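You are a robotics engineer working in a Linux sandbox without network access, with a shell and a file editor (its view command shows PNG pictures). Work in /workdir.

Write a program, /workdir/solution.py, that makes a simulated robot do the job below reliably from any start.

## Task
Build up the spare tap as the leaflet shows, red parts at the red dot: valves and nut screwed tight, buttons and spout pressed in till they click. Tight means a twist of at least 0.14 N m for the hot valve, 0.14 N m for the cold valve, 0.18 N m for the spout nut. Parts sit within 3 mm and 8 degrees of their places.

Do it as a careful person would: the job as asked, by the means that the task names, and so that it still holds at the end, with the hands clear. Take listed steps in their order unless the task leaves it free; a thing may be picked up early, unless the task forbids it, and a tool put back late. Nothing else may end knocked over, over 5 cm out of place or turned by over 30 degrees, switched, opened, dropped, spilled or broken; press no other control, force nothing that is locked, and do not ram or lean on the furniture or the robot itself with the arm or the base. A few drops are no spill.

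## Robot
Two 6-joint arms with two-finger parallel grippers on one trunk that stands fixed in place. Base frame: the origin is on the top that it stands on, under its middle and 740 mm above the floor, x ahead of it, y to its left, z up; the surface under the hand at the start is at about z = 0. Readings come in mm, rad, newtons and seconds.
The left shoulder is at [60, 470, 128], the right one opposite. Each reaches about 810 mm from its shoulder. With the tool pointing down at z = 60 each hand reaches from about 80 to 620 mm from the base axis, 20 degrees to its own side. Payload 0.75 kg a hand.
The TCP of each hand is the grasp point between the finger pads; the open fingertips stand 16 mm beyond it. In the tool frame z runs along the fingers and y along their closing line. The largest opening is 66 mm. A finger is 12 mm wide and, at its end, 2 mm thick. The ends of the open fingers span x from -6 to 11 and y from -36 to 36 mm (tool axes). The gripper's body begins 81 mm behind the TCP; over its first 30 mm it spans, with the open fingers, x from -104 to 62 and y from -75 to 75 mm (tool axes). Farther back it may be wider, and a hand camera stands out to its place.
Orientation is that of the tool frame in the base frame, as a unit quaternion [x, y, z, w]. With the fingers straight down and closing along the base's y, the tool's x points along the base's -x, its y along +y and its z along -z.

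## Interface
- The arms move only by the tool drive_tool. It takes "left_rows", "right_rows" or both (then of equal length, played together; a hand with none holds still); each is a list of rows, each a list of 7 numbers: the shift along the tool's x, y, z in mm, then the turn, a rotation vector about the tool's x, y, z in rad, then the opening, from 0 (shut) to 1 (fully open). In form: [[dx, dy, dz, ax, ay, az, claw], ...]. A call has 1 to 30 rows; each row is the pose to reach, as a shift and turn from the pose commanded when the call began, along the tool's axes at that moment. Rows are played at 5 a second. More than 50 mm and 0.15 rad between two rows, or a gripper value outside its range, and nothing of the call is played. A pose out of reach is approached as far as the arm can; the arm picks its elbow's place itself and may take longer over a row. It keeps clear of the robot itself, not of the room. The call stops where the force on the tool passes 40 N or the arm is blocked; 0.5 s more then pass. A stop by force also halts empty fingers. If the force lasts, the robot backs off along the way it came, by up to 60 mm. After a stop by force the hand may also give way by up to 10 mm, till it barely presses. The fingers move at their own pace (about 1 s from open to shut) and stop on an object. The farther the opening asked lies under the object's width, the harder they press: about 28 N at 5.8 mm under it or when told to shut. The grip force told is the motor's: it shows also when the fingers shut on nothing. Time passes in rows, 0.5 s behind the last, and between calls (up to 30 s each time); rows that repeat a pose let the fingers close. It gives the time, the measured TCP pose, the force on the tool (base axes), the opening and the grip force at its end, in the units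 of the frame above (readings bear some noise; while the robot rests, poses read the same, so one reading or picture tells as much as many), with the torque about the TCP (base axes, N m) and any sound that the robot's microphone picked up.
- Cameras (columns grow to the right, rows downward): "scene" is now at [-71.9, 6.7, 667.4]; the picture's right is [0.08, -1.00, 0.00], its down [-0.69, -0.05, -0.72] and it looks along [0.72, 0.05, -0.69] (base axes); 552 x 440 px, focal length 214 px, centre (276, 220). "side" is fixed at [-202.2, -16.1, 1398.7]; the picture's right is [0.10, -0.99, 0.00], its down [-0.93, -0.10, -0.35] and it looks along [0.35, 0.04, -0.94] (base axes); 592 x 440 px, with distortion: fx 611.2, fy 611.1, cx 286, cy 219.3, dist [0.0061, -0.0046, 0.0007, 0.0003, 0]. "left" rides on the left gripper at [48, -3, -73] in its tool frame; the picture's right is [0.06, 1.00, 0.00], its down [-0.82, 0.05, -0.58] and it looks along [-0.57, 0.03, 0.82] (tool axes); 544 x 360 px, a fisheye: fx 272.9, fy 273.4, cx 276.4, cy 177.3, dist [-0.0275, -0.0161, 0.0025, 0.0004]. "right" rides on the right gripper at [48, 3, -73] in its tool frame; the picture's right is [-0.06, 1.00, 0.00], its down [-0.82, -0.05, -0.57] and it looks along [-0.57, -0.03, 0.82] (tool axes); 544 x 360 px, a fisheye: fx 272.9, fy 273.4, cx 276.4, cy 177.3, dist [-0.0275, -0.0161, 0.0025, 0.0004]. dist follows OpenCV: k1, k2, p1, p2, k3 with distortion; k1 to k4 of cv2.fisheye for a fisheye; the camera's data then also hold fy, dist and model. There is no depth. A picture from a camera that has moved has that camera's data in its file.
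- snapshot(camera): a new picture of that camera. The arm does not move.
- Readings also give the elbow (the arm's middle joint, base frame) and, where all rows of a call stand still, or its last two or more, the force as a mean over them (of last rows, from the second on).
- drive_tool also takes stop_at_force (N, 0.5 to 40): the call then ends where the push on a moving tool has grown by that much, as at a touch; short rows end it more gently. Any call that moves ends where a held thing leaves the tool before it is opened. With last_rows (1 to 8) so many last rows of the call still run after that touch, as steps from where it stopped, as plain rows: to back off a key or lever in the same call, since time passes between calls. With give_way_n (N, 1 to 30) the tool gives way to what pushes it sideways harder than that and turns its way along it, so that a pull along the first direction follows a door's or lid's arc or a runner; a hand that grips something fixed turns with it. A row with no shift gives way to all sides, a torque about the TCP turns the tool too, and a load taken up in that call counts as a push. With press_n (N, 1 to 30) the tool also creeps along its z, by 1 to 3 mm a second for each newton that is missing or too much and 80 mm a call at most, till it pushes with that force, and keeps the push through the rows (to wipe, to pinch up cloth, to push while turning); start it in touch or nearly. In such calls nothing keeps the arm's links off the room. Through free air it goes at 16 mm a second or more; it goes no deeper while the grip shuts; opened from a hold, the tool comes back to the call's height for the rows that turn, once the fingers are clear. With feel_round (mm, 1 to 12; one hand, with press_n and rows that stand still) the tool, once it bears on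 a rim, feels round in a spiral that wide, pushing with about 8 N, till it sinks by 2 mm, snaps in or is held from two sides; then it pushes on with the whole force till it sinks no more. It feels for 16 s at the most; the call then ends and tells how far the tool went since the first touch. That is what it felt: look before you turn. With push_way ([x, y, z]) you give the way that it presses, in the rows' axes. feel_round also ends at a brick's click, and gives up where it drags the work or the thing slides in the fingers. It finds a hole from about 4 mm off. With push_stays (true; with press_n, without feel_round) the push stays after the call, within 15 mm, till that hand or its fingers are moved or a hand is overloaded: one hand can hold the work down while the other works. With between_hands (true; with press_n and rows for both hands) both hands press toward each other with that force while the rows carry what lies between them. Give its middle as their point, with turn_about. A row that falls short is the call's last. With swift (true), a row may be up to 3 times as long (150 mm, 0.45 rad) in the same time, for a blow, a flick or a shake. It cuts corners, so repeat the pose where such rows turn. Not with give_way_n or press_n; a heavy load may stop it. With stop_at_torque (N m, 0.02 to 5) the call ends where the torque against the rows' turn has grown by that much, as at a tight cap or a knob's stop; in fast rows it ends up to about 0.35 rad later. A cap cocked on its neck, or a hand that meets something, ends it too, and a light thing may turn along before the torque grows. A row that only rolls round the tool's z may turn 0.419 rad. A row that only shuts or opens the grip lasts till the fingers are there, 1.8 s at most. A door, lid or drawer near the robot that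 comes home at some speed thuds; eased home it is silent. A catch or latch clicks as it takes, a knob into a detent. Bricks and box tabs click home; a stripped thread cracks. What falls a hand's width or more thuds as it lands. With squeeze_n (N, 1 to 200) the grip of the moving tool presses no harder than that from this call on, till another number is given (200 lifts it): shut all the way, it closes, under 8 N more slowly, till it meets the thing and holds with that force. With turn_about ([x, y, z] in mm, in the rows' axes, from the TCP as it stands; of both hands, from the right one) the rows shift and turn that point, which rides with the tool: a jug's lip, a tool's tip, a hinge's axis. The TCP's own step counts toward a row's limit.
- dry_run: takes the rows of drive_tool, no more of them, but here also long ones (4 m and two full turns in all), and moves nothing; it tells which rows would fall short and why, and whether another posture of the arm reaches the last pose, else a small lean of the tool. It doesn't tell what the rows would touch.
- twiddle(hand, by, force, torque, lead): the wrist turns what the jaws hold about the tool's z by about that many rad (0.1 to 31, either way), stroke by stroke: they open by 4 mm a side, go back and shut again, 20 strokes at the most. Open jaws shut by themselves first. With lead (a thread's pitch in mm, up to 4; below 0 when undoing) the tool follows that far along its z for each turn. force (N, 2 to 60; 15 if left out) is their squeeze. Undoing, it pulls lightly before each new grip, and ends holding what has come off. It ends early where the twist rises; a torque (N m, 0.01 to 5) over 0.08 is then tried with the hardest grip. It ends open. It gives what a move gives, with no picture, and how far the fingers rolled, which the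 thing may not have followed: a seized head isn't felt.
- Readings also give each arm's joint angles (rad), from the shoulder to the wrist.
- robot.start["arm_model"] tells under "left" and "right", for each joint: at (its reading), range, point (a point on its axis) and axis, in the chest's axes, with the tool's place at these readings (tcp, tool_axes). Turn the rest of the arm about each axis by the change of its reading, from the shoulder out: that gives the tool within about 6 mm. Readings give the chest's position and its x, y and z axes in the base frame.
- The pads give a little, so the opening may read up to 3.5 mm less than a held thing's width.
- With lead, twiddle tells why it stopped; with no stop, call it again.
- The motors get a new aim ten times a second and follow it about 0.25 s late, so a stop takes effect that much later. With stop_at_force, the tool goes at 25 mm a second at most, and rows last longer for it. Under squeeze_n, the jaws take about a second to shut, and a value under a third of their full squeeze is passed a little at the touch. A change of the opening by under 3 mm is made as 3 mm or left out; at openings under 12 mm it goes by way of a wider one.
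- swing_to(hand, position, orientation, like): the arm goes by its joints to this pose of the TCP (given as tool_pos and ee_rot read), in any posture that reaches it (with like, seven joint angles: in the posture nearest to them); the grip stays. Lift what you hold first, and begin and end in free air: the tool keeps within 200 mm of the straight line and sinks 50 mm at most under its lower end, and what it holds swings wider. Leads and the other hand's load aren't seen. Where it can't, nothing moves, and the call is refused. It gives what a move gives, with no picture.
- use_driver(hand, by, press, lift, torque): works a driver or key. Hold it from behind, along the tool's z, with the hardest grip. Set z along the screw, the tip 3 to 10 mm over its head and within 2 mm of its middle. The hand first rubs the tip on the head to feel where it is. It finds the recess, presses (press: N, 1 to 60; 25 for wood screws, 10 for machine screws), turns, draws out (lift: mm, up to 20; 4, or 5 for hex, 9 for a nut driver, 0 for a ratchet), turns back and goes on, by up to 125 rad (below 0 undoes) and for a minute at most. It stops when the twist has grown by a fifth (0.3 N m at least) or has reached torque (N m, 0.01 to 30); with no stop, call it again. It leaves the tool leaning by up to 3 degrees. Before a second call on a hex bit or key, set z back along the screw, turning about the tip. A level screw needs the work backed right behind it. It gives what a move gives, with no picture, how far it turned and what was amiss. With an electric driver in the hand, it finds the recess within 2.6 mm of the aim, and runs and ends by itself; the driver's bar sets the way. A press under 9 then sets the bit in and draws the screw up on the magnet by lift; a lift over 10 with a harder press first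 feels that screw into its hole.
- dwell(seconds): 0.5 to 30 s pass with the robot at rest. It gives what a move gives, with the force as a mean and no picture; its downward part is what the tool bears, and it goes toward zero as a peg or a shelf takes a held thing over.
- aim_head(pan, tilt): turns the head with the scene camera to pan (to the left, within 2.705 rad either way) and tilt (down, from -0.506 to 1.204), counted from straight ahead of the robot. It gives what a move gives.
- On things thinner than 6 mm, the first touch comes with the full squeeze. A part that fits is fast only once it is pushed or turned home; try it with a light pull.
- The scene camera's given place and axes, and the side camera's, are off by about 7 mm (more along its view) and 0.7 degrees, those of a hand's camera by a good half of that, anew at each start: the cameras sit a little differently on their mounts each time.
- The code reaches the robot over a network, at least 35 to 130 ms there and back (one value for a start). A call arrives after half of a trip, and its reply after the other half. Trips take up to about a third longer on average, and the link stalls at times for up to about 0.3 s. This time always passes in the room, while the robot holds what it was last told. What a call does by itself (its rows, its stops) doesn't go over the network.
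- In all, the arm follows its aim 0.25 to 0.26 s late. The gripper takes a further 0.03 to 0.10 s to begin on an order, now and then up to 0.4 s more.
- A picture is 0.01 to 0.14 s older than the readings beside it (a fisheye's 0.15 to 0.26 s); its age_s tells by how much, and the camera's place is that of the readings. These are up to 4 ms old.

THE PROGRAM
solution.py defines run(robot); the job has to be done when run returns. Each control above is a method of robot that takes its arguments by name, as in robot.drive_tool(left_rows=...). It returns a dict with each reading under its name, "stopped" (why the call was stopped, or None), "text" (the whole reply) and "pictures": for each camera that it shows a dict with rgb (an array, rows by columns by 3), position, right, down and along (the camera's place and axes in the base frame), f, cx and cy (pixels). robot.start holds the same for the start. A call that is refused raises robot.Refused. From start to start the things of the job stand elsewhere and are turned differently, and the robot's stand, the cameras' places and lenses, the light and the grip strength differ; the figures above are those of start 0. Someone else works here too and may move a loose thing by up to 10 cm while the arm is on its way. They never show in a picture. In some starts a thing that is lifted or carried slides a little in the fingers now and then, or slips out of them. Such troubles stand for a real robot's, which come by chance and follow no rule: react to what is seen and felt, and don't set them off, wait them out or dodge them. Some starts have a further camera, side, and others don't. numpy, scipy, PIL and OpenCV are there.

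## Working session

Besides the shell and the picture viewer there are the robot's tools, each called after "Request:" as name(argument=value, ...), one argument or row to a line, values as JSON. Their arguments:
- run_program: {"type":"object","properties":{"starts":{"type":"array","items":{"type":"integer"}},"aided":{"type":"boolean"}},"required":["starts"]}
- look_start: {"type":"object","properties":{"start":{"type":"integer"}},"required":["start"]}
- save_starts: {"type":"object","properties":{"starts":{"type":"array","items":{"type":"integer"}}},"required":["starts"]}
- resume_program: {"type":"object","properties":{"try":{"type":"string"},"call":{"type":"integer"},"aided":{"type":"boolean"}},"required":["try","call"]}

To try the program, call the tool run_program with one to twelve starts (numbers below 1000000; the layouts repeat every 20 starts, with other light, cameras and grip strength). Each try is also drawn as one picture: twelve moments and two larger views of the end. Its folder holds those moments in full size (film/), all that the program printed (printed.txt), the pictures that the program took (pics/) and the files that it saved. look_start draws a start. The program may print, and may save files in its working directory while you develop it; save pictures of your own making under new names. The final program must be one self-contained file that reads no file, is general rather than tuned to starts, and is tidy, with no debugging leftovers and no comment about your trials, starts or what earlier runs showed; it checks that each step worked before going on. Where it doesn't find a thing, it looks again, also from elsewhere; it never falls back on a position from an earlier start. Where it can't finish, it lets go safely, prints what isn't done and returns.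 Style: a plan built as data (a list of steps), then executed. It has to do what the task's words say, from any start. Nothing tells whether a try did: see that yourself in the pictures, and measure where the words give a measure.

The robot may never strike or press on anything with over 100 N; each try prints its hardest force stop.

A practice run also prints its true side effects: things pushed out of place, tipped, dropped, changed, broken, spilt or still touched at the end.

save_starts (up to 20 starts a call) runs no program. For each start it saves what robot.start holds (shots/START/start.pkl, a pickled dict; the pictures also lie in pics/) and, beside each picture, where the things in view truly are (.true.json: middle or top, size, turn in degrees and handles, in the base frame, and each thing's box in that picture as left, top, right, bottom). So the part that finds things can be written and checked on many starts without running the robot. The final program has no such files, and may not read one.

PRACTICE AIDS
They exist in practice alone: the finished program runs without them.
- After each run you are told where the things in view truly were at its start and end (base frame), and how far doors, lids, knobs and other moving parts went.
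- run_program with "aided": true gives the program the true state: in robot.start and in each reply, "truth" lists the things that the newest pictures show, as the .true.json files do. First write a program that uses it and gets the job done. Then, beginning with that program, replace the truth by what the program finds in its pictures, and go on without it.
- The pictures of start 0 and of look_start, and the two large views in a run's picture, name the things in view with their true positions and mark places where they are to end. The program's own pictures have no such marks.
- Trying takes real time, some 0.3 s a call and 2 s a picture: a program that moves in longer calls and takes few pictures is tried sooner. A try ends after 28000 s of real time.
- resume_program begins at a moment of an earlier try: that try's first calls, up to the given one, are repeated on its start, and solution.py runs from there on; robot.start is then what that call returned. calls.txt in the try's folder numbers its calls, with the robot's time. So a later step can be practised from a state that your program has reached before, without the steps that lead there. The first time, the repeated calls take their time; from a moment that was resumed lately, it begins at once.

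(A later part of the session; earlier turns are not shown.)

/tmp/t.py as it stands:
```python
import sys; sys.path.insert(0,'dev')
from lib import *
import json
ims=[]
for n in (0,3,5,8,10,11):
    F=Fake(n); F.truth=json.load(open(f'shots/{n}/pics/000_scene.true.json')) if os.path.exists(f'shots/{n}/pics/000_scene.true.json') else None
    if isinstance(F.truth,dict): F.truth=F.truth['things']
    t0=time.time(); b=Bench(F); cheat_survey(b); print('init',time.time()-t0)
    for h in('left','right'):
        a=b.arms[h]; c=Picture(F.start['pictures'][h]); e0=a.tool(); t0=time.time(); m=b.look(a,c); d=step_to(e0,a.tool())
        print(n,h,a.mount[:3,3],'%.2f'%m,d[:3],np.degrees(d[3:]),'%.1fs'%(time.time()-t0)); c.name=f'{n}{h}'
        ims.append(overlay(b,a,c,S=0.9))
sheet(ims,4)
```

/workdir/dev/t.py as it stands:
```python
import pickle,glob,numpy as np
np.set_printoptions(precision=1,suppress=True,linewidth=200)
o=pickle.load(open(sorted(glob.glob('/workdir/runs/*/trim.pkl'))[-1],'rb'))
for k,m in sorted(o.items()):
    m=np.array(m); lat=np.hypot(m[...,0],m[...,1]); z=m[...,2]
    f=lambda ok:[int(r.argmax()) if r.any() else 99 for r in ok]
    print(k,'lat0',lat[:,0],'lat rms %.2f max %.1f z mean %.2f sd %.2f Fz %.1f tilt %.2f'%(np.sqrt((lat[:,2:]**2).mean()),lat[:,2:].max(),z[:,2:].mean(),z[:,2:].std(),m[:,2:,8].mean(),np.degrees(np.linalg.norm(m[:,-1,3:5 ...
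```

Request:
run_program(
  starts=[0],
  aided=true,
)

```text
start 0: the program ran to its end; ended at 725 s after 281 calls; force stops 0; side effects: none; picture: runs/026_start0/film.png
truly, at the start (base frame, mm): valve jumper middle [223.0, 140.0, 42.0], turned -90.0 degrees; fibre washer middle [223.0, 80.0, 35.0], turned -90.0 degrees; valve shroud middle [368.0, 145.0, 41.0], turned -90.0 degrees; cross head middle [338.0, 240.0, 33.0], turned -110.0 degrees; valve jumper middle [223.0, -180.0, 42.0], turned -90.0 degrees; fibre washer middle [223.0, -120.0, 35.0], turned -90.0 degrees; valve shroud middle [368.0, -185.0, 41.0], turned -90.0 degrees; cross head middle [338.0, -280.0, 33.0], turned -70.0 degrees; spout seal middle [223.0, 15.0, 36.0], turned -90.0 degrees; hot valve middle [298.0, 155.0, 60.0], turned -90.0 degrees; index button middle [253.0, 225.0, 30.0], turned -90.0 degrees; cold valve middle [298.0, -195.0, 60.0], turned -90.0 degrees; index button middle [253.0, -265.0, 30.0], turned -90.0 degrees; spout nut middle [223.0, -55.0, 33.0], turned -90.0 degrees; swan neck spout middle [425.0, -205.0, 117.0], turned 180.0 degrees; mixer body middle [350.0, -20.0, 56.0], turned -90.0 degrees
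truly, at the end (base frame, mm): valve jumper middle [224.0, 141.0, 42.0], turned -90.0 degrees; fibre washer middle [224.0, 81.0, 35.0], turned -90.0 degrees; valve shroud middle [369.0, 146.0, 41.0], turned -90.0 degrees; cross head middle [339.0, 241.0, 33.0], turned -110.0 degrees; valve jumper middle [224.0, -179.0, 42.0], turned -90.0 degrees; fibre washer middle [224.0, -119.0, 35.0], turned -90.0 degrees; valve shroud middle [369.0, -184.0, 41.0], turned -90.0 degrees; cross head middle [339.0, -279.0, 33.0], turned -70.0 degrees; spout seal middle [224.0, 16.0, 36.0], turned -90.0 degrees; hot valve middle [299.0, 156.0, 60.0], turned -90.0 degrees; index button middle [254.0, 226.0, 30.0], turned -90.0 degrees; cold valve middle [299.0, -194.0, 60.0], turned -90.0 degrees; index button middle [254.0, -264.0, 30.0], turned -90.0 degrees; spout nut middle [224.0, -54.0, 33.0], turned -90.0 degrees; swan neck spout middle [417.0, -204.0, 116.0], turned -173.0 degrees; mixer body middle [350.0, -19.0, 56.0], turned -90.0 degrees
  look 0 left call 1 match 0.44 corr [-0.38 -5.71  0.14] [-0.02 -2.28 -2.94] tcp [ 19.11 131.89 229.04] cpu 0.5
  look 1 right call 2 match 0.45 corr [ 5.08 -1.37 -1.07] [-2.74 -2.19 -2.99] tcp [ 25.28 -94.69 227.05] cpu 0.6
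  look 2 right call 6 match 0.50 corr [-0.9   0.04 -0.1 ] [-0.37 -0.18 -0.06] tcp [ 12.44 -74.42  82.23] cpu 0.3
  look 3 right call 52 match 0.50 corr [-0.29 -0.09  0.67] [-0.06  0.07 -0.1 ] tcp [13.17 -0.72 87.24] cpu 0.2
  look 4 right call 98 match 0.50 corr [-0.26 -0.21 -0.16] [-0.07 -0.07  0.05] tcp [ 12.6  -75.81  81.6 ] cpu 0.2
  look 5 right call 144 match 0.49 corr [-0.56 -0.13  0.51] [-0.01  0.03 -0.06] tcp [12.38 -0.93 87.95] cpu 0.2
  look 6 right call 190 match 0.50 corr [-0.25 -0.22 -0.12] [-0.13 -0.06  0.03] tcp [ 12.63 -75.    81.56] cpu 0.2
  look 7 right call 236 match 0.50 corr [-0.13 -0.47  0.56] [-0.04  0.01 -0.03] tcp [13.36 -0.22 88.6 ] cpu 0.2
```

```bash
cd /workdir/dev && python3 t.py
```

```text
(0, 'A') lat0 [0.4 0.7 0.1] lat rms 0.54 max 1.0 z mean 0.01 sd 0.07 Fz 11.0 tilt 0.30 lat<.6 [0, 1, 0] p 0.81
(0, 'B') lat0 [0.4 0.8 0.4] lat rms 0.75 max 1.9 z mean -0.21 sd 0.14 Fz 13.3 tilt 0.81 lat<.6 [0, 2, 0] p 0.67
(0, 'C') lat0 [1.4 1.4 0.2] lat rms 0.60 max 1.2 z mean 0.02 sd 0.15 Fz 13.0 tilt 0.12 lat<.6 [2, 1, 0] p 0.57
(0, 'D') lat0 [1.  0.7 0.7] lat rms 0.60 max 1.3 z mean -0.02 sd 0.13 Fz 11.0 tilt 0.20 lat<.6 [2, 3, 5] p 0.57
(0, 'E') lat0 [0.1 0.5 1.3] lat rms 0.86 max 2.2 z mean -0.24 sd 0.14 Fz 13.1 tilt 0.77 lat<.6 [0, 0, 1] p 0.48
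(1, 'A') lat0 [0.5 1.5 0.4] lat rms 0.53 max 1.0 z mean 0.56 sd 0.21 Fz 10.4 tilt 0.17 lat<.6 [0, 2, 0] p 0.71
(1, 'B') lat0 [0.4 0.7 0.8] lat rms 0.72 max 1.3 z mean 0.58 sd 0.23 Fz 10.7 tilt 0.13 lat<.6 [0, 2, 2] p 0.52
(1, 'C') lat0 [1.7 1.9 1.4] lat rms 0.89 max 1.6 z mean 0.55 sd 0.21 Fz 8.9 tilt 0.22 lat<.6 [5, 2, 7] p 0.43
(1, 'D') lat0 [0.8 1.7 0.2] lat rms 0.52 max 1.1 z mean 0.69 sd 0.14 Fz 10.3 tilt 0.16 lat<.6 [1, 2, 0] p 0.71
(1, 'E') lat0 [0.9 1.5 0.8] lat rms 0.88 max 1.4 z mean 0.68 sd 0.16 Fz 9.8 tilt 0.21 lat<.6 [7, 1, 3] p 0.29
```

```bash
cd /workdir && ls && ls src dev && wc -l src/*.py dev/*.py && cat src/a_geometry.py
```

```text
__pycache__
dev
pics
runs
shots
solution.py
src
start0
tl.py
v
dev:
L.pkl
P1.pkl
acc.py
acc2.py
base0.py
build.sh
devfoot.py
eyes0.pkl
eyes1.pkl
fing0.py
fing1.py
fing2.py
fing3.py
fr0.py
fr1.py
geo.py
kin0.py
kin1.py
kit0.py
kit1.py
lib.py
mont.py
off.py
ov0.py
p.sh
plot.py
q0.py
t.py
trl.py
vl.py
x1.py
x2.py
x3.py
x4.py
x5.py
x6.py
x7.py
x8.py
x9.py

src:
a_geometry.py
b_picture.py
c_kit.py
d_arm.py
e_bench.py
   237 src/a_geometry.py
   159 src/b_picture.py
    93 src/c_kit.py
   253 src/d_arm.py
   108 src/e_bench.py
    49 dev/acc.py
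     8 dev/acc2.py
    39 dev/base0.py
   149 dev/devfoot.py
    15 dev/fing0.py
    17 dev/fing1.py
    25 dev/fing2.py
    73 dev/fing3.py
    17 dev/fr0.py
    25 dev/fr1.py
    39 dev/geo.py
    30 dev/kin0.py
    23 dev/kin1.py
    58 dev/kit0.py
   103 dev/kit1.py
    41 dev/lib.py
    26 dev/mont.py
    22 dev/off.py
    23 dev/ov0.py
    16 dev/plot.py
    19 dev/q0.py
     7 dev/t.py
    15 dev/trl.py
    13 dev/vl.py
    32 dev/x1.py
    21 dev/x2.py
    18 dev/x3.py
    22 dev/x4.py
    30 dev/x5.py
    28 dev/x6.py
     9 dev/x7.py
    37 dev/x8.py
    38 dev/x9.py
  1937 total
import cv2
import numpy as np
from scipy.linalg import block_diag
from scipy.ndimage import gaussian_filter1d, maximum_filter
from scipy.spatial import ConvexHull
from scipy.spatial.transform import Rotation

# ---------------------------------------------------------------------------
# Poses: 4 x 4 matrices, in mm
# ---------------------------------------------------------------------------

X, Y, Z = np.eye(3)


def rot(vector):
    return cv2.Rodrigues(np.array(vector, float))[0]


def rotvec(matrix):
    return Rotation.from_matrix(matrix[:3, :3]).as_rotvec()


def pose(place=(0, 0, 0), axes=None):
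    result = np.eye(4)
    result[:3, 3] = place
    if axes is not None:
        result[:3, :3] = axes[:3, :3]
    return result


def inverse(p):
    return pose(-p[:3, :3].T @ p[:3, 3], p[:3, :3].T)


def apply(p, points):
    return np.asarray(points, float) @ p[:3, :3].T + p[:3, 3]


def unit(v):
    return v / (np.linalg.norm(v, axis=-1, keepdims=True) + 1e-12)


def nudge(step, about):
    """The motion that turns by step[3:] about a point and then shifts by step[:3]."""
    turn = rot(step[3:])
    return pose(about + step[:3] - turn @ about, turn)


def step_to(start, end):
    """The shift and the turn that lead from one pose to another."""
    return np.r_[end[:3, 3] - start[:3, 3], rotvec(end[:3, :3] @ start[:3, :3].T)]


def stepped(start, step):
    return nudge(step, start[:3, 3]) @ start


def turn_onto(a, b):
    """The least rotation that takes the direction a to the direction b."""
    axis = np.cross(a, b)
    return rot(unit(axis) * np.arctan2(np.linalg.norm(axis), a @ b))


def along(place, direction):
    """A pose at a place with its z axis in a direction."""
    return pose(place, turn_onto(Z, unit(np.array(direction, float))))


def angle_between(a, b):
    return float(np.arctan2(np.linalg.norm(np.cross(a, b)), a @ b))


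def wrap(angle, period=2 * np.pi):
    return (angle + period / 2) % period - period / 2


def heading(direction):
    return float(np.arctan2(direction[1], direction[0]))


# ---------------------------------------------------------------------------
# Solids: each tells the edges that it shows to an eye, and what it hides
# ---------------------------------------------------------------------------

def line_samples(a, b, outward, eye, spacing):
    """Rows of (point, tangent, outward) along a straight edge, about evenly spread for the eye."""
    count = int(np.clip(angle_between(a - eye, b - eye) / spacing, 1, 60))
    share = ((np.arange(count) + 0.5) / count)[:, None]
    near, far = np.linalg.norm(a - eye), np.linalg.norm(b - eye)
    share = share * near / (share * near + (1 - share) * far)
    return np.hstack([a + share * (b - a), np.tile(np.r_[unit(b - a), outward], (count, 1))])


class Turned:
    """A solid of revolution about its z axis.

    The profile is a list of (radius, height), running up the outside and down the inside;
    a third number marks a corner that shows as a rim.
    """

    def __init__(self, profile, frame=None, outline=True):
        self.frame = np.eye(4) if frame is None else frame
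        self.outline = outline
        self.corners = np.array([corner[:2] for corner in profile], float)
        self.rims = [i for i, corner in enumerate(profile) if len(corner) > 2]
        run = np.roll(self.corners, -1, 0) - self.corners
        self.normals = unit(np.c_[run[:, 1], -run[:, 0]])
        low, high = self.corners[:, 1].min(), self.corners[:, 1].max()
        self.middle = np.array([0, 0, (low + high) / 2])
        self.size = np.hypot(self.corners[:, 0].max(), (high - low) / 2)

    def edges(self, eye, spacing):
        found = []
        for i in self.rims:
            r, z = self.corners[i]
            count = int(np.clip(2 * np.pi * r / np.linalg.norm(eye - z * Z) / spacing, 8, 96))
            a = np.arange(count) * 2 * np.pi / count
            radial = np.c_[np.cos(a), np.sin(a), np.zeros(count)]
            out = unit(self.normals[i] + self.normals[i - 1])
            found.append(np.hstack([r * radial + z * Z, np.cross(Z, radial), out[0] * radial + out[1] * Z]))
        if self.outline:
            reach = np.hypot(eye[0], eye[1])
            for (r0, z0), (r1, z1), (nr, nz) in zip(self.corners, self.corners[1:], self.normals):
                if nr > 0.5 and abs(z1 - z0) > 1.9 and reach > 1e-6:
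                    cosine = (nr * r0 + nz * (z0 - eye[2])) / (nr * reach)
                    for side in (-1, 1) if abs(cosine) < 0.95 else ():
                        a = heading(eye) + side * np.arccos(cosine)
                        radial = np.array([np.cos(a), np.sin(a), 0])
                        found.append(line_samples(r0 * radial + z0 * Z, r1 * radial + z1 * Z,
                                                  nr * radial + nz * Z, eye, spacing))
        return found

    def hides(self, eye, points):
        run = eye - points
        r0, z0 = self.corners.T
        r1, z1 = np.roll(self.corners, -1, 0).T
        z1 = np.where(abs(z1 - z0) < 1e-3, z0 + 1e-3, z1)
        slope = (r1 - r0) / (z1 - z0)
        start, growth = r0 + slope * (points[:, 2:] - z0), slope * run[:, 2:]
        a = (run[:, :2] ** 2).sum(1)[:, None] - growth ** 2
        b = (points[:, :2] * run[:, :2]).sum(1)[:, None] - start * growth
        c = (points[:, :2] ** 2).sum(1)[:, None] - start ** 2
        square = b * b - a * c
        root = np.sqrt(np.maximum(square, 0))
        hidden = np.zeros(len(points), bool)
        for sign in (-1, 1):
            t = (sign * root - b) / np.where(abs(a) < 1e-9, 1e-9, a)
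            share = (points[:, 2:] + t * run[:, 2:] - z0) / (z1 - z0)
            hidden |= ((square > 0) & (t > 0) & (t < 1) & (share >= 0) & (share <= 1)).any(1)
        return hidden


class Ball:
    def __init__(self, middle, radius):
        self.frame, self.middle, self.size = pose(middle), np.zeros(3), radius
        self.corners = np.array([[radius, 0.0]])

    def edges(self, eye, spacing):
        distance = np.linalg.norm(eye)
        a = np.arange(16) * np.pi / 8
        sine = min(self.size / distance, 1)
        axes = turn_onto(Z, eye / distance)
        radial = np.c_[np.cos(a), np.sin(a), np.zeros(16)]
        outward = radial * np.sqrt(1 - sine ** 2) + sine * Z
        return [np.hstack([v @ axes.T for v in (self.size * outward, np.cross(Z, radial), outward)])]

    def hides(self, eye, points):
        way = unit(eye - points)
        depth = (points * way).sum(1)
        return (depth < 0) & ((points ** 2).sum(1) - depth ** 2 < self.size ** 2)


class Block:
    """A convex solid, given by its corners, and the pairs of points between which it shows edges."""

    def __init__(self, corners, lines=(), frame=None):
        self.frame = np.eye(4) if frame is None else frame
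        self.corners = np.array(corners, float)
        self.planes = np.unique(ConvexHull(self.corners).equations.round(6), axis=0)
        self.middle = self.corners.mean(0)
        self.size = np.linalg.norm(self.corners - self.middle, axis=1).max()
        self.lines = []
        for a, b in np.array(lines, float).reshape(-1, 2, 3):
            touching = abs(self.planes @ np.r_[(a + b) / 2, 1]) < 1e-3
            self.lines.append((a, b, unit(self.planes[touching, :3].sum(0))))

    def edges(self, eye, spacing):
        return [line_samples(a, b, outward, eye, 2 * spacing) for a, b, outward in self.lines]

    def hides(self, eye, points):
        outside = points @ self.planes[:, :3].T + self.planes[:, 3]
        rate = (eye - points) @ self.planes[:, :3].T
        t = -outside / np.where(abs(rate) < 1e-9, 1e-9, rate)
        enter = np.where(rate < 0, t, 0).max(1)
        leave = np.where(rate >= 0, t, 1).min(1)
        return np.maximum(enter, 0) < np.minimum(leave, 1)


def prism(outline, low, high, uprights=True):
    top = [(x, y, high) for x, y in outline]
    foot = [(x, y, low) for x, y in outline]
    return Block(top + foot, list(zip(top, top[1:] + top[:1])) + (list(zip(top, foot)) if uprights else []))


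def box(x0, x1, y0, y1, low, high, uprights=True):
    return prism([(x0, y0), (x1, y0), (x1, y1), (x0, y1)], low, high, uprights)


def rod(a, b, radius, outline=True):
    a, b = np.array(a, float), np.array(b, float)
    length = np.linalg.norm(b - a)
    return Turned([(0, 0), (radius, 0), (radius, length), (0, length)], along(a, b - a), outline)


def edges_of(solids, place, eye, spacing):
    """Rows of (point, tangent, outward) on the edges of solids that stand at a place."""
    found = [np.zeros((0, 3, 3))]
    for solid in solids:
        frame = place @ solid.frame
        for rows in solid.edges(apply(inverse(frame), eye), spacing):
            rows = rows.reshape(-1, 3, 3) @ frame[:3, :3].T
            rows[:, 0] += frame[:3, 3]
            found.append(rows)
    return np.concatenate(found)


def hidden_by(solids, place, eye, points):
    hidden = np.zeros(len(points), bool)
    sight = unit(points - eye)
    for solid in solids:
        frame = place @ solid.frame
        middle = apply(frame, solid.middle) - eye
        near = ~hidden & (middle @ middle - (sight @ middle) ** 2 < solid.size ** 2)
        if near.any():
            back = inverse(frame)
            hidden[near] = solid.hides(apply(back, eye), apply(back, points[near]))
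    return hidden
```

```bash
cd /workdir && cat src/b_picture.py src/c_kit.py
```

```text
# ---------------------------------------------------------------------------
# Pictures, and the fitting of edges to them
# ---------------------------------------------------------------------------

COLOUR_AXES = np.array([[1 / 3, 1 / 3, 1 / 3], [1.0, -1.0, 0.0], [0.35, 0.35, -0.7]], np.float32)
STEP = 0.5  # px between the samples across an edge
SCATTER = np.random.default_rng(0).standard_normal((120000, 6))


class Picture:
    """A picture of a hand's fisheye camera. eye is the camera's pose; it starts as the robot tells it."""

    def __init__(self, shot):
        self.rgb = np.asarray(shot["rgb"])
        self.focal = np.array([shot["f"], shot["fy"]])
        self.centre = np.array([shot["cx"], shot["cy"]])
        self.bending = [*shot["dist"][::-1], 1]
        axes = np.array([shot["right"], shot["down"], shot["along"]], float).T
        self.eye = pose(shot["position"], Rotation.from_matrix(axes).as_matrix())
        self.smooth = cv2.GaussianBlur(self.rgb.astype(np.float32), (0, 0), 0.6)
        self.tone = np.log(self.smooth + 0.2 * np.median(self.smooth) + 5) @ COLOUR_AXES.T
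        self.maps = {}

    def pixels(self, points):
        seen = (points - self.eye[:3, 3]) @ self.eye[:3, :3]
        off = np.hypot(seen[..., :1], seen[..., 1:2]) + 1e-9
        angle = np.arctan2(off, seen[..., 2:])
        bent = angle * np.polyval(self.bending, np.minimum(angle, 1.3) ** 2)
        return seen[..., :2] * (bent / off) * self.focal + self.centre

    def rays(self, pixels):
        flat = (np.asarray(pixels, float) - self.centre) / self.focal
        angle = off = np.linalg.norm(flat, axis=-1, keepdims=True) + 1e-9
        for _ in range(8):
            angle = off / np.polyval(self.bending, np.minimum(angle, 1.3) ** 2)
        return np.concatenate([flat * np.sin(angle) / off, np.cos(angle)], -1) @ self.eye[:3, :3].T

    def inside(self, pixels, margin=3):
        u, v = pixels[..., 0], pixels[..., 1]
        height, width = self.rgb.shape[:2]
        return ((u >= margin) & (u < width - 1 - margin) & (v >= margin) & (v < height - 1 - margin)
                & (np.hypot(u - self.centre[0], v - self.centre[1]) < 0.93 * self.focal[0]))

    def edge_maps(self, blur):
        """For each of eight directions across an edge, how strong such an edge is near each pixel."""
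        if blur not in self.maps:
            gx, gy = (cv2.Sobel(self.tone, cv2.CV_32F, *d, scale=1 / 8) for d in ((1, 0), (0, 1)))
            slope = [np.linalg.norm(float(np.cos(a)) * gx + float(np.sin(a)) * gy, axis=-1)
                     for a in np.arange(8) * np.pi / 8]
            maps = []
            for k in range(8):
                own = np.maximum(slope[k] - 1.3 * slope[k - 4] - 0.006, 0)
                near = cv2.GaussianBlur(own / (own + 0.04), (0, 0), blur)
                maps.append(near - cv2.GaussianBlur(near, (0, 0), 4 * blur))
            self.maps[blur] = np.array(maps) * (1 + blur)
        return self.maps[blur]

    def sample(self, pixels, image=None):
        pixels = np.asarray(pixels, np.float32)
        return cv2.remap(self.tone if image is None else image, pixels[..., 0], pixels[..., 1],
                         cv2.INTER_LINEAR, borderMode=cv2.BORDER_REPLICATE)


def in_sight(picture, points, scenery):
    """Which points are in the picture and not hidden by the scenery's pairs of solids and place."""
    seen = picture.inside(picture.pixels(points))
    for solids, place in scenery:
        seen[seen] = ~hidden_by(solids, place, picture.eye[:3, 3], points[seen])
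    return seen


def visible_edges(picture, solids, place, scenery, spacing=0.012):
    rows = edges_of(solids, place, picture.eye[:3, 3], spacing)
    return rows[in_sight(picture, rows[:, 0] + 0.25 * rows[:, 2], [(solids, place), *scenery])]


def pixel_rates(picture, points, about):
    """How far each point goes in the picture for each of the six parts of a small motion about a place."""
    ways = [np.broadcast_to(axis, points.shape) for axis in (X, Y, Z)]
    ways += [np.cross(axis, points - about) for axis in (X, Y, Z)]
    return (picture.pixels(points + 1e-4 * np.array(ways)) - picture.pixels(points)).transpose(1, 2, 0) / 1e-4


class Edges:
    """Edge samples in a picture: how strong an edge the picture has at each offset across them."""

    def __init__(self, picture, rows, reach, image=None):
        self.picture, self.points = picture, rows[:, 0]
        self.at = picture.pixels(self.points)
        lengthwise = unit(picture.pixels(self.points + 0.05 * rows[:, 1]) - self.at)
        self.across = lengthwise[:, ::-1] * [1, -1]
        self.offsets = np.arange(-reach, reach + STEP / 2, STEP)
        spots = self.at[:, None] + np.r_[-reach - STEP, self.offsets, reach + STEP][:, None] * self.across[:, None]
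        tone = sum(picture.sample(spots + k * lengthwise[:, None], image) for k in (-1.2, 0, 1.2)) / 3
        slope = np.linalg.norm(tone[:, 2:] - tone[:, :-2], axis=-1) / (2 * STEP)
        strength = slope / (slope + 0.06)
        peak = np.maximum(strength - gaussian_filter1d(strength, 2.5 / STEP, axis=1, mode="nearest"), 0)
        self.strength = peak / (peak + 0.12)

    def rates(self, about):
        return (pixel_rates(self.picture, self.points, about) * self.across[..., None]).sum(1)

    def match(self, shifts):
        """The strength of the edge that each sample meets after its shift."""
        weight = np.exp(-0.5 * ((self.offsets - shifts[:, None]) / 0.7) ** 2)
        return (self.strength * weight).sum(1) / (0.7 / STEP * np.sqrt(2 * np.pi))

    def pull(self, shifts, width):
        """Where the edges near these shifts lie, and how much each of them counts."""
        weight = self.strength ** 2 * np.exp(-0.5 * ((self.offsets - shifts[:, None]) / width) ** 2)
        mass = weight.sum(1)
        return (weight @ self.offsets + 1e-9 * shifts) / (mass + 1e-9), mass / (mass + 0.25)


def settle(edges, rates, prior, expected, widths):
    """The small motion that lays the samples on the picture's edges, and its information matrix.

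    prior is the information matrix of the expected motion; widths is the narrowing reach of the pull.
    """
    step = np.zeros(len(prior))
    for width in widths:
        for _ in range(4):
            aims, weight = edges.pull(rates @ step, width)
            weighted = rates.T * weight / (2.0 * width) ** 2
            known = weighted @ rates + prior
            step = np.linalg.solve(known, weighted @ aims + prior @ expected)
    return step, known


def sweep(picture, rows, about, steps, blur):
    """How well the edge samples lie on the picture's edges after each of many motions."""
    points = rows[:, 0]
    way = picture.pixels(points + 0.05 * rows[:, 1]) - picture.pixels(points)
    kind = np.round(np.arctan2(-way[:, 0], way[:, 1]) / np.pi * 8).astype(int) % 8
    maps = picture.edge_maps(blur)
    scores = []
    for part in np.array_split(steps, 1 + len(steps) * len(points) // 100000):
        turns = Rotation.from_rotvec(part[:, 3:]).as_matrix()
        pixels = picture.pixels((points - about) @ turns.transpose(0, 2, 1) + about + part[:, None, :3])
        u, v = np.clip(np.round(pixels).astype(int), 0, np.array(maps.shape[:0:-1]) - 1).transpose(2, 0, 1)
        scores.append((maps[kind, v, u] * picture.inside(pixels)).mean(1))
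    return np.concatenate(scores)


def search(picture, rows, about, doubt):
    """The motion, out of those with the covariance doubt, that lays the samples best on the edges."""
    root = np.linalg.cholesky(doubt)
    blurred = np.sqrt(((pixel_rates(picture, rows[:, 0], about) @ root) ** 2).sum((1, 2)).mean())
    best, reach = np.zeros((1, 6)), 1.3
    while blurred * reach > 1.5:
        blur = 3 if blurred * reach > 12 else 2 if blurred * reach > 5 else 1
        count = int(np.clip(25 * (blurred * reach) ** 2, 800, len(SCATTER)))
        tried = np.resize(best, (count, 6)) + reach * SCATTER[:count]
        scores = sweep(picture, rows[::1 + len(rows) // 200], about, tried @ root.T, blur)
        scores *= np.exp(-0.008 * (tried ** 2).sum(1))
        best, reach = tried[np.argsort(-scores)[:count // 150]], 0.35 * reach
    return root @ best[0]


# ---------------------------------------------------------------------------
# The shapes of the kit. A part's origin is the middle of its foot; the
# board's is the middle of its top, and the body's lies under its middle port.
# ---------------------------------------------------------------------------

RIM = "rim"
PORT_Y = 75.0
SPOUT_RADIUS, SPOUT_BEND, SPOUT_STEM = 8.0, 56.5, 125.0


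def disc(middle, facing, radius):
    return Turned([(0, -0.5), (radius, -0.5), (radius, 0, RIM), (0, 0)], along(middle, facing))


def board_shape():
    solids = [box(-140, 140, -339.5, 339.5, -24, -1.1, uprights=False), box(-26.3, -9.5, -106.9, 106.9, 0, 15.6)]
    for side in (1, -1):
        solids += [box(-9.5, 46, 94.6 * side, 106.9 * side, 0, 15.6), box(24.5, 43.7, 22.3 * side, 49.8 * side, 0, 26.1)]
    return solids


def body_shape():
    solids = [Turned([(0, 0), (15, 0), (14.7, 63), (14.7, 64, RIM), (10, 64), (9, 61, RIM), (9, 40), (0, 40)]),
              rod([0, -PORT_Y, 20], [0, PORT_Y, 20], 13.9)]
    for side in (1, -1):
        port = side * PORT_Y * Y
        solids += [
            Turned([(0, 0), (19.1, 0), (19.1, 58.1, RIM), (15, 57.8, RIM), (15, 56), (11, 56), (10.3, 54.9, RIM),
                    (10.3, 30), (0, 30)], pose(port)),
            Turned([(0, 15), (11, 15), (11, 32), (17, 32), (17, 46), (13, 46), (23.5, 62), (23.5, 66), (10, 66),
                    (10, 72), (0, 72)], along(port + 20 * Z, X), outline=False),
            disc(port + [-18.4, 0, 39.8], -X, 5.8), disc([0, 43 * side, 33.9], Z, 4.1)]
    return solids


def valve_shape():
    corners = np.arange(6) * np.pi / 3
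    return [Turned([(0, 0), (10, 0), (10, 10.2), (14.1, 10.2), (14.1, 11.7, RIM), (10.4, 11.7), (10.3, 27),
                    (10.4, 37.6, RIM), (8.5, 39.5), (3.7, 39.5), (3.7, 63), (3, 63), (3, 69), (0, 69)]),
            prism(list(zip(13.85 * np.cos(corners), 13.85 * np.sin(corners))), 11.7, 27)]


def head_shape():
    solids = [Turned([(4, 0), (11, 0), (11, 16.4), (11.6, 17.4, RIM), (4.35, 18.3, RIM)], outline=False)]
    for way in (X, Y, -X, -Y):
        solids += [rod(10 * way + 13.1 * Z, 20.8 * way + 13.1 * Z, 3.2), Ball(24.3 * way + 13.1 * Z, 4.45)]
    return solids


def spout_shape():
    """The neck bends toward -x."""
    bend = [[SPOUT_BEND * (np.cos(a) - 1), 0, SPOUT_STEM + SPOUT_BEND * np.sin(a)] for a in np.linspace(0, np.pi, 19)]
    line = [[0, 0, 0], *bend]
    outlet = Turned([(0, 0), (10.5, 0, RIM), (10.5, 20, RIM), (0, 20)], pose([-2 * SPOUT_BEND, 0, SPOUT_STEM - 20]))
    return [rod(a, b, SPOUT_RADIUS) for a, b in zip(line, line[1:])] + [outlet]


SHAPES = {
    "board": board_shape(),
    "body": body_shape(),
    "jumper": [Turned([(0, 0), (9.05, 0), (9.05, 1, RIM), (9.3, 5.7, RIM), (3.9, 5.7), (3.9, 33.8, RIM), (3, 35.2, RIM),
                       (0, 35.2)])],
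    "washer": [Turned([(10.7, 0), (14.5, 0, RIM), (14.7, 2.3, RIM), (10.7, 2.3, RIM)])],
    "valve": valve_shape(),
    "seal": [Turned([(8.5, 0.5), (11, 0), (12.5, 1.8, RIM), (11, 3.6), (9, 3.6), (8.3, 2, RIM)], outline=False)],
    "nut": [Turned([(15, 0), (17.6, 0), (17.9, 15.6, RIM), (16.3, 18.2, RIM), (10.6, 18.4, RIM), (8.7, 16, RIM)])],
    "shroud": [Turned([(17, 0), (19.05, 0), (19.05, 30.9, RIM), (15.9, 34.5, RIM), (4.6, 34.3, RIM)])],
    "head": head_shape(),
    "button": [Turned([(0, 0), (8.7, 0), (8.7, 0.4, RIM), (8.95, 9.9, RIM), (7.5, 11.5), (0, 11.5)])],
    "spout": spout_shape(),
}

# A finger's outline as the hand's camera sees it; y counts from the finger's tip.
FINGER_LINES = np.array([
    [(7.8, 0.08, 15.7), (-1.7, 0.08, 15.5)], [(-3.15, 0.45, 11.15), (-22.05, 5.63, -41.7)],
    [(9.0, 1.55, 13.6), (15.85, 16.2, -20.65)], [(11.75, 5.8, -45.6), (18.25, 6.65, -52.55)],
    [(15.75, 7.6, -56.3), (5.1, 7.2, -56.5)], [(7.05, 4.2, -26.9), (8.85, 6.45, -40.15)]])
FINGER_BLOCKS = [
    [(9.4, -0.6, 16.7), (-3.1, -0.6, 16.7), (9.4, 1.5, 16.7), (-3.1, 1.5, 16.7), (21, 4, -39), (21, 26, -39),
     (-32, 7, -67), (-32, 36, -67), (19, 7, -67)],
    [(x, y, z) for x, z in ((18, -36), (26, -41), (29, -49), (26, -57), (19, -62), (19, -90), (7, -90), (7, -36))
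     for y in (4, 36)]]


def finger_shape(opening):
    return [Block((np.array(corners) + Y * opening / 2) * [1, side, 1]) for corners in FINGER_BLOCKS for side in (1, -1)]


def finger_edges(opening):
    lines = [(line + Y * opening / 2) * [1, side, 1] for line in FINGER_LINES for side in (1, -1)]
    return np.vstack([line_samples(a, b, np.zeros(3), np.array([48, 0, -73]), 0.015) for a, b in lines]).reshape(-1, 3, 3)
```

```bash
cd /workdir && cat src/d_arm.py
```

```text
# ---------------------------------------------------------------------------
# The arms
# ---------------------------------------------------------------------------

DOWN = np.diag([-1.0, 1.0, -1.0])
FULL_OPENING = 66.0
JOINTS = [0, 1, 3, 4, 5, 6]
FRICTION_LAG = np.array([0.0025, 0.011, 0.006, 0.003, 0.003, 0.003])  # rad that a sliding joint trails its aim
STIFFNESS = np.array([100, 250, 220, 40, 40, 20])  # N m / rad


class Setback(Exception):
    """A step didn't go as it should."""


def spread(shift, turn):
    """A covariance of small motions, from their usual shift (mm) and turn (degrees)."""
    return np.diag(np.r_[np.broadcast_to(shift, 3), np.radians(np.broadcast_to(turn, 3))] ** 2)


class Linkage:
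    """An arm's kinematics in the base frame."""

    def __init__(self, model, chest):
        self.rest = np.array(model["at"])[JOINTS]
        self.limits = np.array(model["range"])[JOINTS]
        self.axes = unit(np.array(model["axis"])[JOINTS])
        self.points = np.array(model["point"])[JOINTS] + chest
        tool_axes = Rotation.from_matrix(np.array(model["tool_axes"]).T).as_matrix()
        self.tool = pose(np.array(model["tcp"]) + chest, tool_axes)

    def forward(self, joints):
        """The tool's pose, and its step for each joint's turn."""
        link, axes, points = np.eye(4), [], []
        for axis, point, angle in zip(self.axes, self.points, joints - self.rest):
            axes.append(link[:3, :3] @ axis)
            points.append(apply(link, point))
            link = link @ nudge(np.r_[0, 0, 0, axis * angle], point)
        tool = link @ self.tool
        return tool, np.hstack([np.cross(axes, tool[:3, 3] - np.array(points)), axes]).T

    def solve(self, goal, joints):
        """The joint angles near the given ones that put the tool at a pose; None if there are none."""
        for _ in range(30):
            tool, rates = self.forward(joints)
            miss = step_to(tool, goal)
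            if abs(miss[:3]).max() < 0.01 and abs(miss[3:]).max() < 1e-4:
                return joints
            change = np.linalg.lstsq(rates, miss, rcond=None)[0]
            joints = joints + change / max(1, abs(change).max() / 0.3)
        return None

    def allows(self, joints, margin=0.05):
        return joints is not None and ((joints > self.limits[:, 0] + margin) & (joints < self.limits[:, 1] - margin)).all()


class Calibration:
    """A Kalman filter for where the hands truly are in the board's frame.

    Its state is a correction to the base's pose and, for each arm, the offsets of its joints,
    the sag of three of them, and a remainder that holds only near the present posture.
    """

    REMAINDER = spread([1.0, 1.0, 0.6], 0.12)

    def __init__(self, base, doubt):
        self.base = base
        self.state = np.zeros(36)
        self.doubt = np.zeros((36, 36))
        self.doubt[:6, :6] = doubt
        for first in (6, 21):
            self.doubt[first:first + 9, first:first + 9] = np.diag(np.radians([1.3] * 6 + [0.4] * 3) ** 2)
            self.doubt[first + 9:first + 15, first + 9:first + 15] = self.REMAINDER

    def stand(self, state=None):
        """The base's pose in the board's frame."""
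        return nudge((self.state if state is None else state)[:6], np.zeros(3)) @ self.base

    def bend(self, arm, joints, state):
        own = state[arm.slots]
        load = arm.linkage.forward(joints)[1][2] / 400
        return own[:6] + np.r_[0, own[6] * load[1], own[7] * load[2], 0, own[8] * load[4], 0]

    def tool(self, arm, joints, state=None):
        state = self.state if state is None else state
        bent = arm.linkage.forward(joints + self.bend(arm, joints, state))[0]
        return self.stand(state) @ stepped(bent, state[arm.slots][9:])

    def joints_for(self, arm, goal, joints):
        goal = stepped(inverse(self.stand()) @ goal, -self.state[arm.slots][9:])
        bent = arm.linkage.solve(goal, joints + self.bend(arm, joints, self.state))
        return None if bent is None else bent - self.bend(arm, bent, self.state)

    def camera_rates(self, arm):
        """The camera's step for a change in each part of the state."""
        eye = self.tool(arm, arm.joints) @ arm.mount
        rates = np.zeros((6, len(self.state)))
        for slot in [*range(6), *arm.slots]:
            state = self.state + 1e-4 * (np.arange(len(self.state)) == slot)
            rates[:, slot] = step_to(eye, self.tool(arm, arm.joints, state) @ arm.mount) / 1e-4
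        return rates

    def travel(self, arm, distance):
        keep, slots = np.exp(-distance / 200), arm.slots[9:]
        self.state[slots] *= keep
        self.doubt[slots] *= keep
        self.doubt[:, slots] *= keep
        self.doubt[np.ix_(slots, slots)] += (1 - keep ** 2) * self.REMAINDER + spread(0.1, 0.04)

    def unsettle(self, shift, turn):
        """Allows for the board's having slid by about this much."""
        self.doubt[:6, :6] += spread([shift, shift, 0], [0, 0, turn])

    def learn(self, rates, step, remaining):
        """Takes in a picture, which moved the camera by step and left it with the covariance remaining."""
        before = rates @ self.doubt @ rates.T
        gain = self.doubt @ rates.T @ np.linalg.inv(before)
        self.state = self.state + gain @ step
        self.doubt = self.doubt - gain @ (before - remaining) @ gain.T


class Arm:
    """An arm's readings and moves. Its poses are the true ones, in the board's frame."""

    def __init__(self, robot, side, calibration):
        self.robot, self.side, self.calibration = robot, side, calibration
        self.slots = np.arange(15) + (6 if side == "left" else 21)
        self.linkage = Linkage(robot.start["arm_model"][side], np.array(robot.start["chest position"]))
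        self.joints = None
        self.read(robot.start)
        self.aim = self.joints
        self.droop = np.zeros(6)
        self.opening = self.width
        self.mount = self.find_mount(Picture(robot.start["pictures"][side]))

    def find_mount(self, picture):
        """The camera's pose on the hand, from where it sees the open fingers."""
        told = picture.eye = inverse(self.linkage.forward(self.joints)[0]) @ picture.eye
        doubt, rows = spread(4.5, 0.3), finger_edges(self.width)
        tips = rows[rows[:, 0, 2] > -25]
        picture.eye = stepped(told, -search(picture, tips, told[:3, 3], spread(4.5, 0.01)))
        plain = 0.5 * picture.smooth @ COLOUR_AXES.T / np.float32(np.percentile(picture.smooth, 70))
        for widths in ((4, 2.5), (2.5, 1.5), (1, 0.8)):
            edges = Edges(picture, rows[picture.inside(picture.pixels(rows[:, 0]))], 10, plain)
            step, _ = settle(edges, -edges.rates(picture.eye[:3, 3]), np.linalg.inv(doubt), step_to(picture.eye, told), widths)
            picture.eye = stepped(picture.eye, step)
        return picture.eye

    def read(self, reply):
        told = pose(reply[f"{self.side}_tool_pos"], Rotation.from_quat(reply[f"{self.side}_ee_rot"]).as_matrix())
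        rough = np.array(reply[f"{self.side}_joint angles"])[JOINTS]
        joints = self.linkage.solve(told, rough)
        joints = rough if joints is None else joints
        if self.joints is not None:
            self.calibration.travel(self, abs(joints - self.joints) @ [400, 300, 300, 150, 150, 60])
        self.joints = joints
        self.width = reply[f"{self.side}_grip_width"]
        self.force = np.array(reply[f"{self.side}_ft_force"])
        self.torque = np.array(reply[f"{self.side}_ft_torque"])
        return reply

    def tool(self):
        return self.calibration.tool(self, self.joints)

    def path(self, goals, pace=35, joints=None):
        """Joint angles along straight lines through the goals, pace mm apart; None if the arm can't follow."""
        joints = self.joints if joints is None else joints
        start, found = self.calibration.tool(self, joints), []
        for goal in goals:
            step = step_to(start, goal)
            count = int(np.ceil(max(np.linalg.norm(step[:3]) / pace, np.linalg.norm(step[3:]) / 0.135, 1)))
            for share in np.arange(1, count + 1) / count:
                joints = self.calibration.joints_for(self, stepped(start, share * step), joints)
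                if not self.linkage.allows(joints, 0.01):
                    return None
                found.append(joints)
            start = goal
        return found

    def play(self, aims, **options):
        """Sends the joints' aims as rows."""
        back = inverse(self.linkage.forward(self.aim)[0])
        moves = [back @ self.linkage.forward(aim)[0] for aim in aims]
        rows = [[*move[:3, 3].tolist(), *rotvec(move).tolist(), self.opening / FULL_OPENING] for move in moves]
        reply = self.read(self.robot.drive_tool(**{f"{self.side}_rows": rows}, **options))
        self.aim = self.joints if reply["stopped"] else aims[-1]
        if "press_n" in options and not reply["stopped"]:
            self.aim = self.joints - self.strain(self.force)
        return reply

    def strain(self, force):
        """How far the joints give under a force on the tool, in the base's axes."""
        return force @ self.linkage.forward(self.joints)[1][:3] / 1000 / STIFFNESS

    def lag(self):
        return self.aim - self.droop - self.joints

    def move(self, *goals, pace=35, **options):
        """Goes through the goals in free air. The aims run ahead by what the joints' friction holds back."""
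        path = self.path(goals, pace)
        if path is None:
            raise Setback(f"the {self.side} arm can't reach that far")
        aims, last = [], self.joints
        lead = np.clip(self.lag(), -FRICTION_LAG, FRICTION_LAG)
        for joints in path:
            sliding = np.clip((joints - last) / FRICTION_LAG, -1, 1)
            lead = lead + abs(sliding) * (np.sign(sliding) * FRICTION_LAG - lead)
            aims.append(joints + lead + self.droop)
            last = joints
        aims.append(aims[-1])
        for first in range(0, len(aims), 30):
            reply = self.play(aims[first:first + 30], **options)
            if reply["stopped"]:
                return reply
        self.droop = self.droop + 0.25 * abs(sliding) * np.clip(last - self.joints, -FRICTION_LAG, FRICTION_LAG)
        self.aim = self.aim - self.lag() + np.clip(self.lag(), -3 * FRICTION_LAG, 3 * FRICTION_LAG)
        return reply

    def miss(self, goal, point):
        """The step that a point of the tool's frame still has to make for the tool to be at the goal."""
        return step_to(self.tool() @ pose(point), goal @ pose(point))

    def creep(self, goal, point, leeway=0.0):
        """A short move. The shoulder sticks and jumps most, so it rests where the other joints can do it;
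        so does the elbow where the height is right to within the leeway."""
        tool, rates = self.linkage.forward(self.joints)
        rates[:3] += np.cross(rates[3:].T, tool[:3, :3] @ point).T
        miss = (self.miss(goal, point).reshape(2, 3) @ self.calibration.stand()[:3, :3]).ravel()
        change = np.linalg.solve(rates, miss)
        if np.linalg.norm(miss[:3]) < 10 and np.linalg.norm(miss[3:]) < 0.025:
            level = abs(miss[2]) < leeway
            rates[:, 1:3 if level else 2] = 0
            weighted = rates.T * np.array([1, 1, 0 if level else 1, 25, 25, 25]) ** 2
            change = np.linalg.solve(weighted @ rates + np.diag([1, 1, 1, 40, 1, 10]) * 25, weighted @ miss)
        way = np.sign(change) * (abs(change) * np.linalg.norm(rates * np.repeat([1, 40], 3)[:, None], axis=0) > 0.25)
        lead = way * np.maximum(FRICTION_LAG - way * self.lag(), -0.3 * np.minimum(abs(change), FRICTION_LAG))
        count = int(np.ceil(np.linalg.norm(miss[:3]) / 3 + 1e-6))
        return self.play([self.aim + lead + abs(way) * change * min(row / count, 1) for row in range(1, count + 2)])

    def trim(self, goal, point, within, leeway=1.5, tries=10):
        """Creeps on till the point is as near to its goal as asked, sideways and in height."""
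        for _ in range(tries):
            miss = self.miss(goal, point)
            if np.hypot(*miss[:2]) < within and abs(miss[2]) < leeway and np.linalg.norm(miss[3:]) < 0.025:
                return True
            self.creep(goal, point, leeway)
        return False

    def jaws(self, opening, **options):
        self.opening = float(np.clip(opening, 0, FULL_OPENING))
        return self.play([self.aim] * 3, **options)
```

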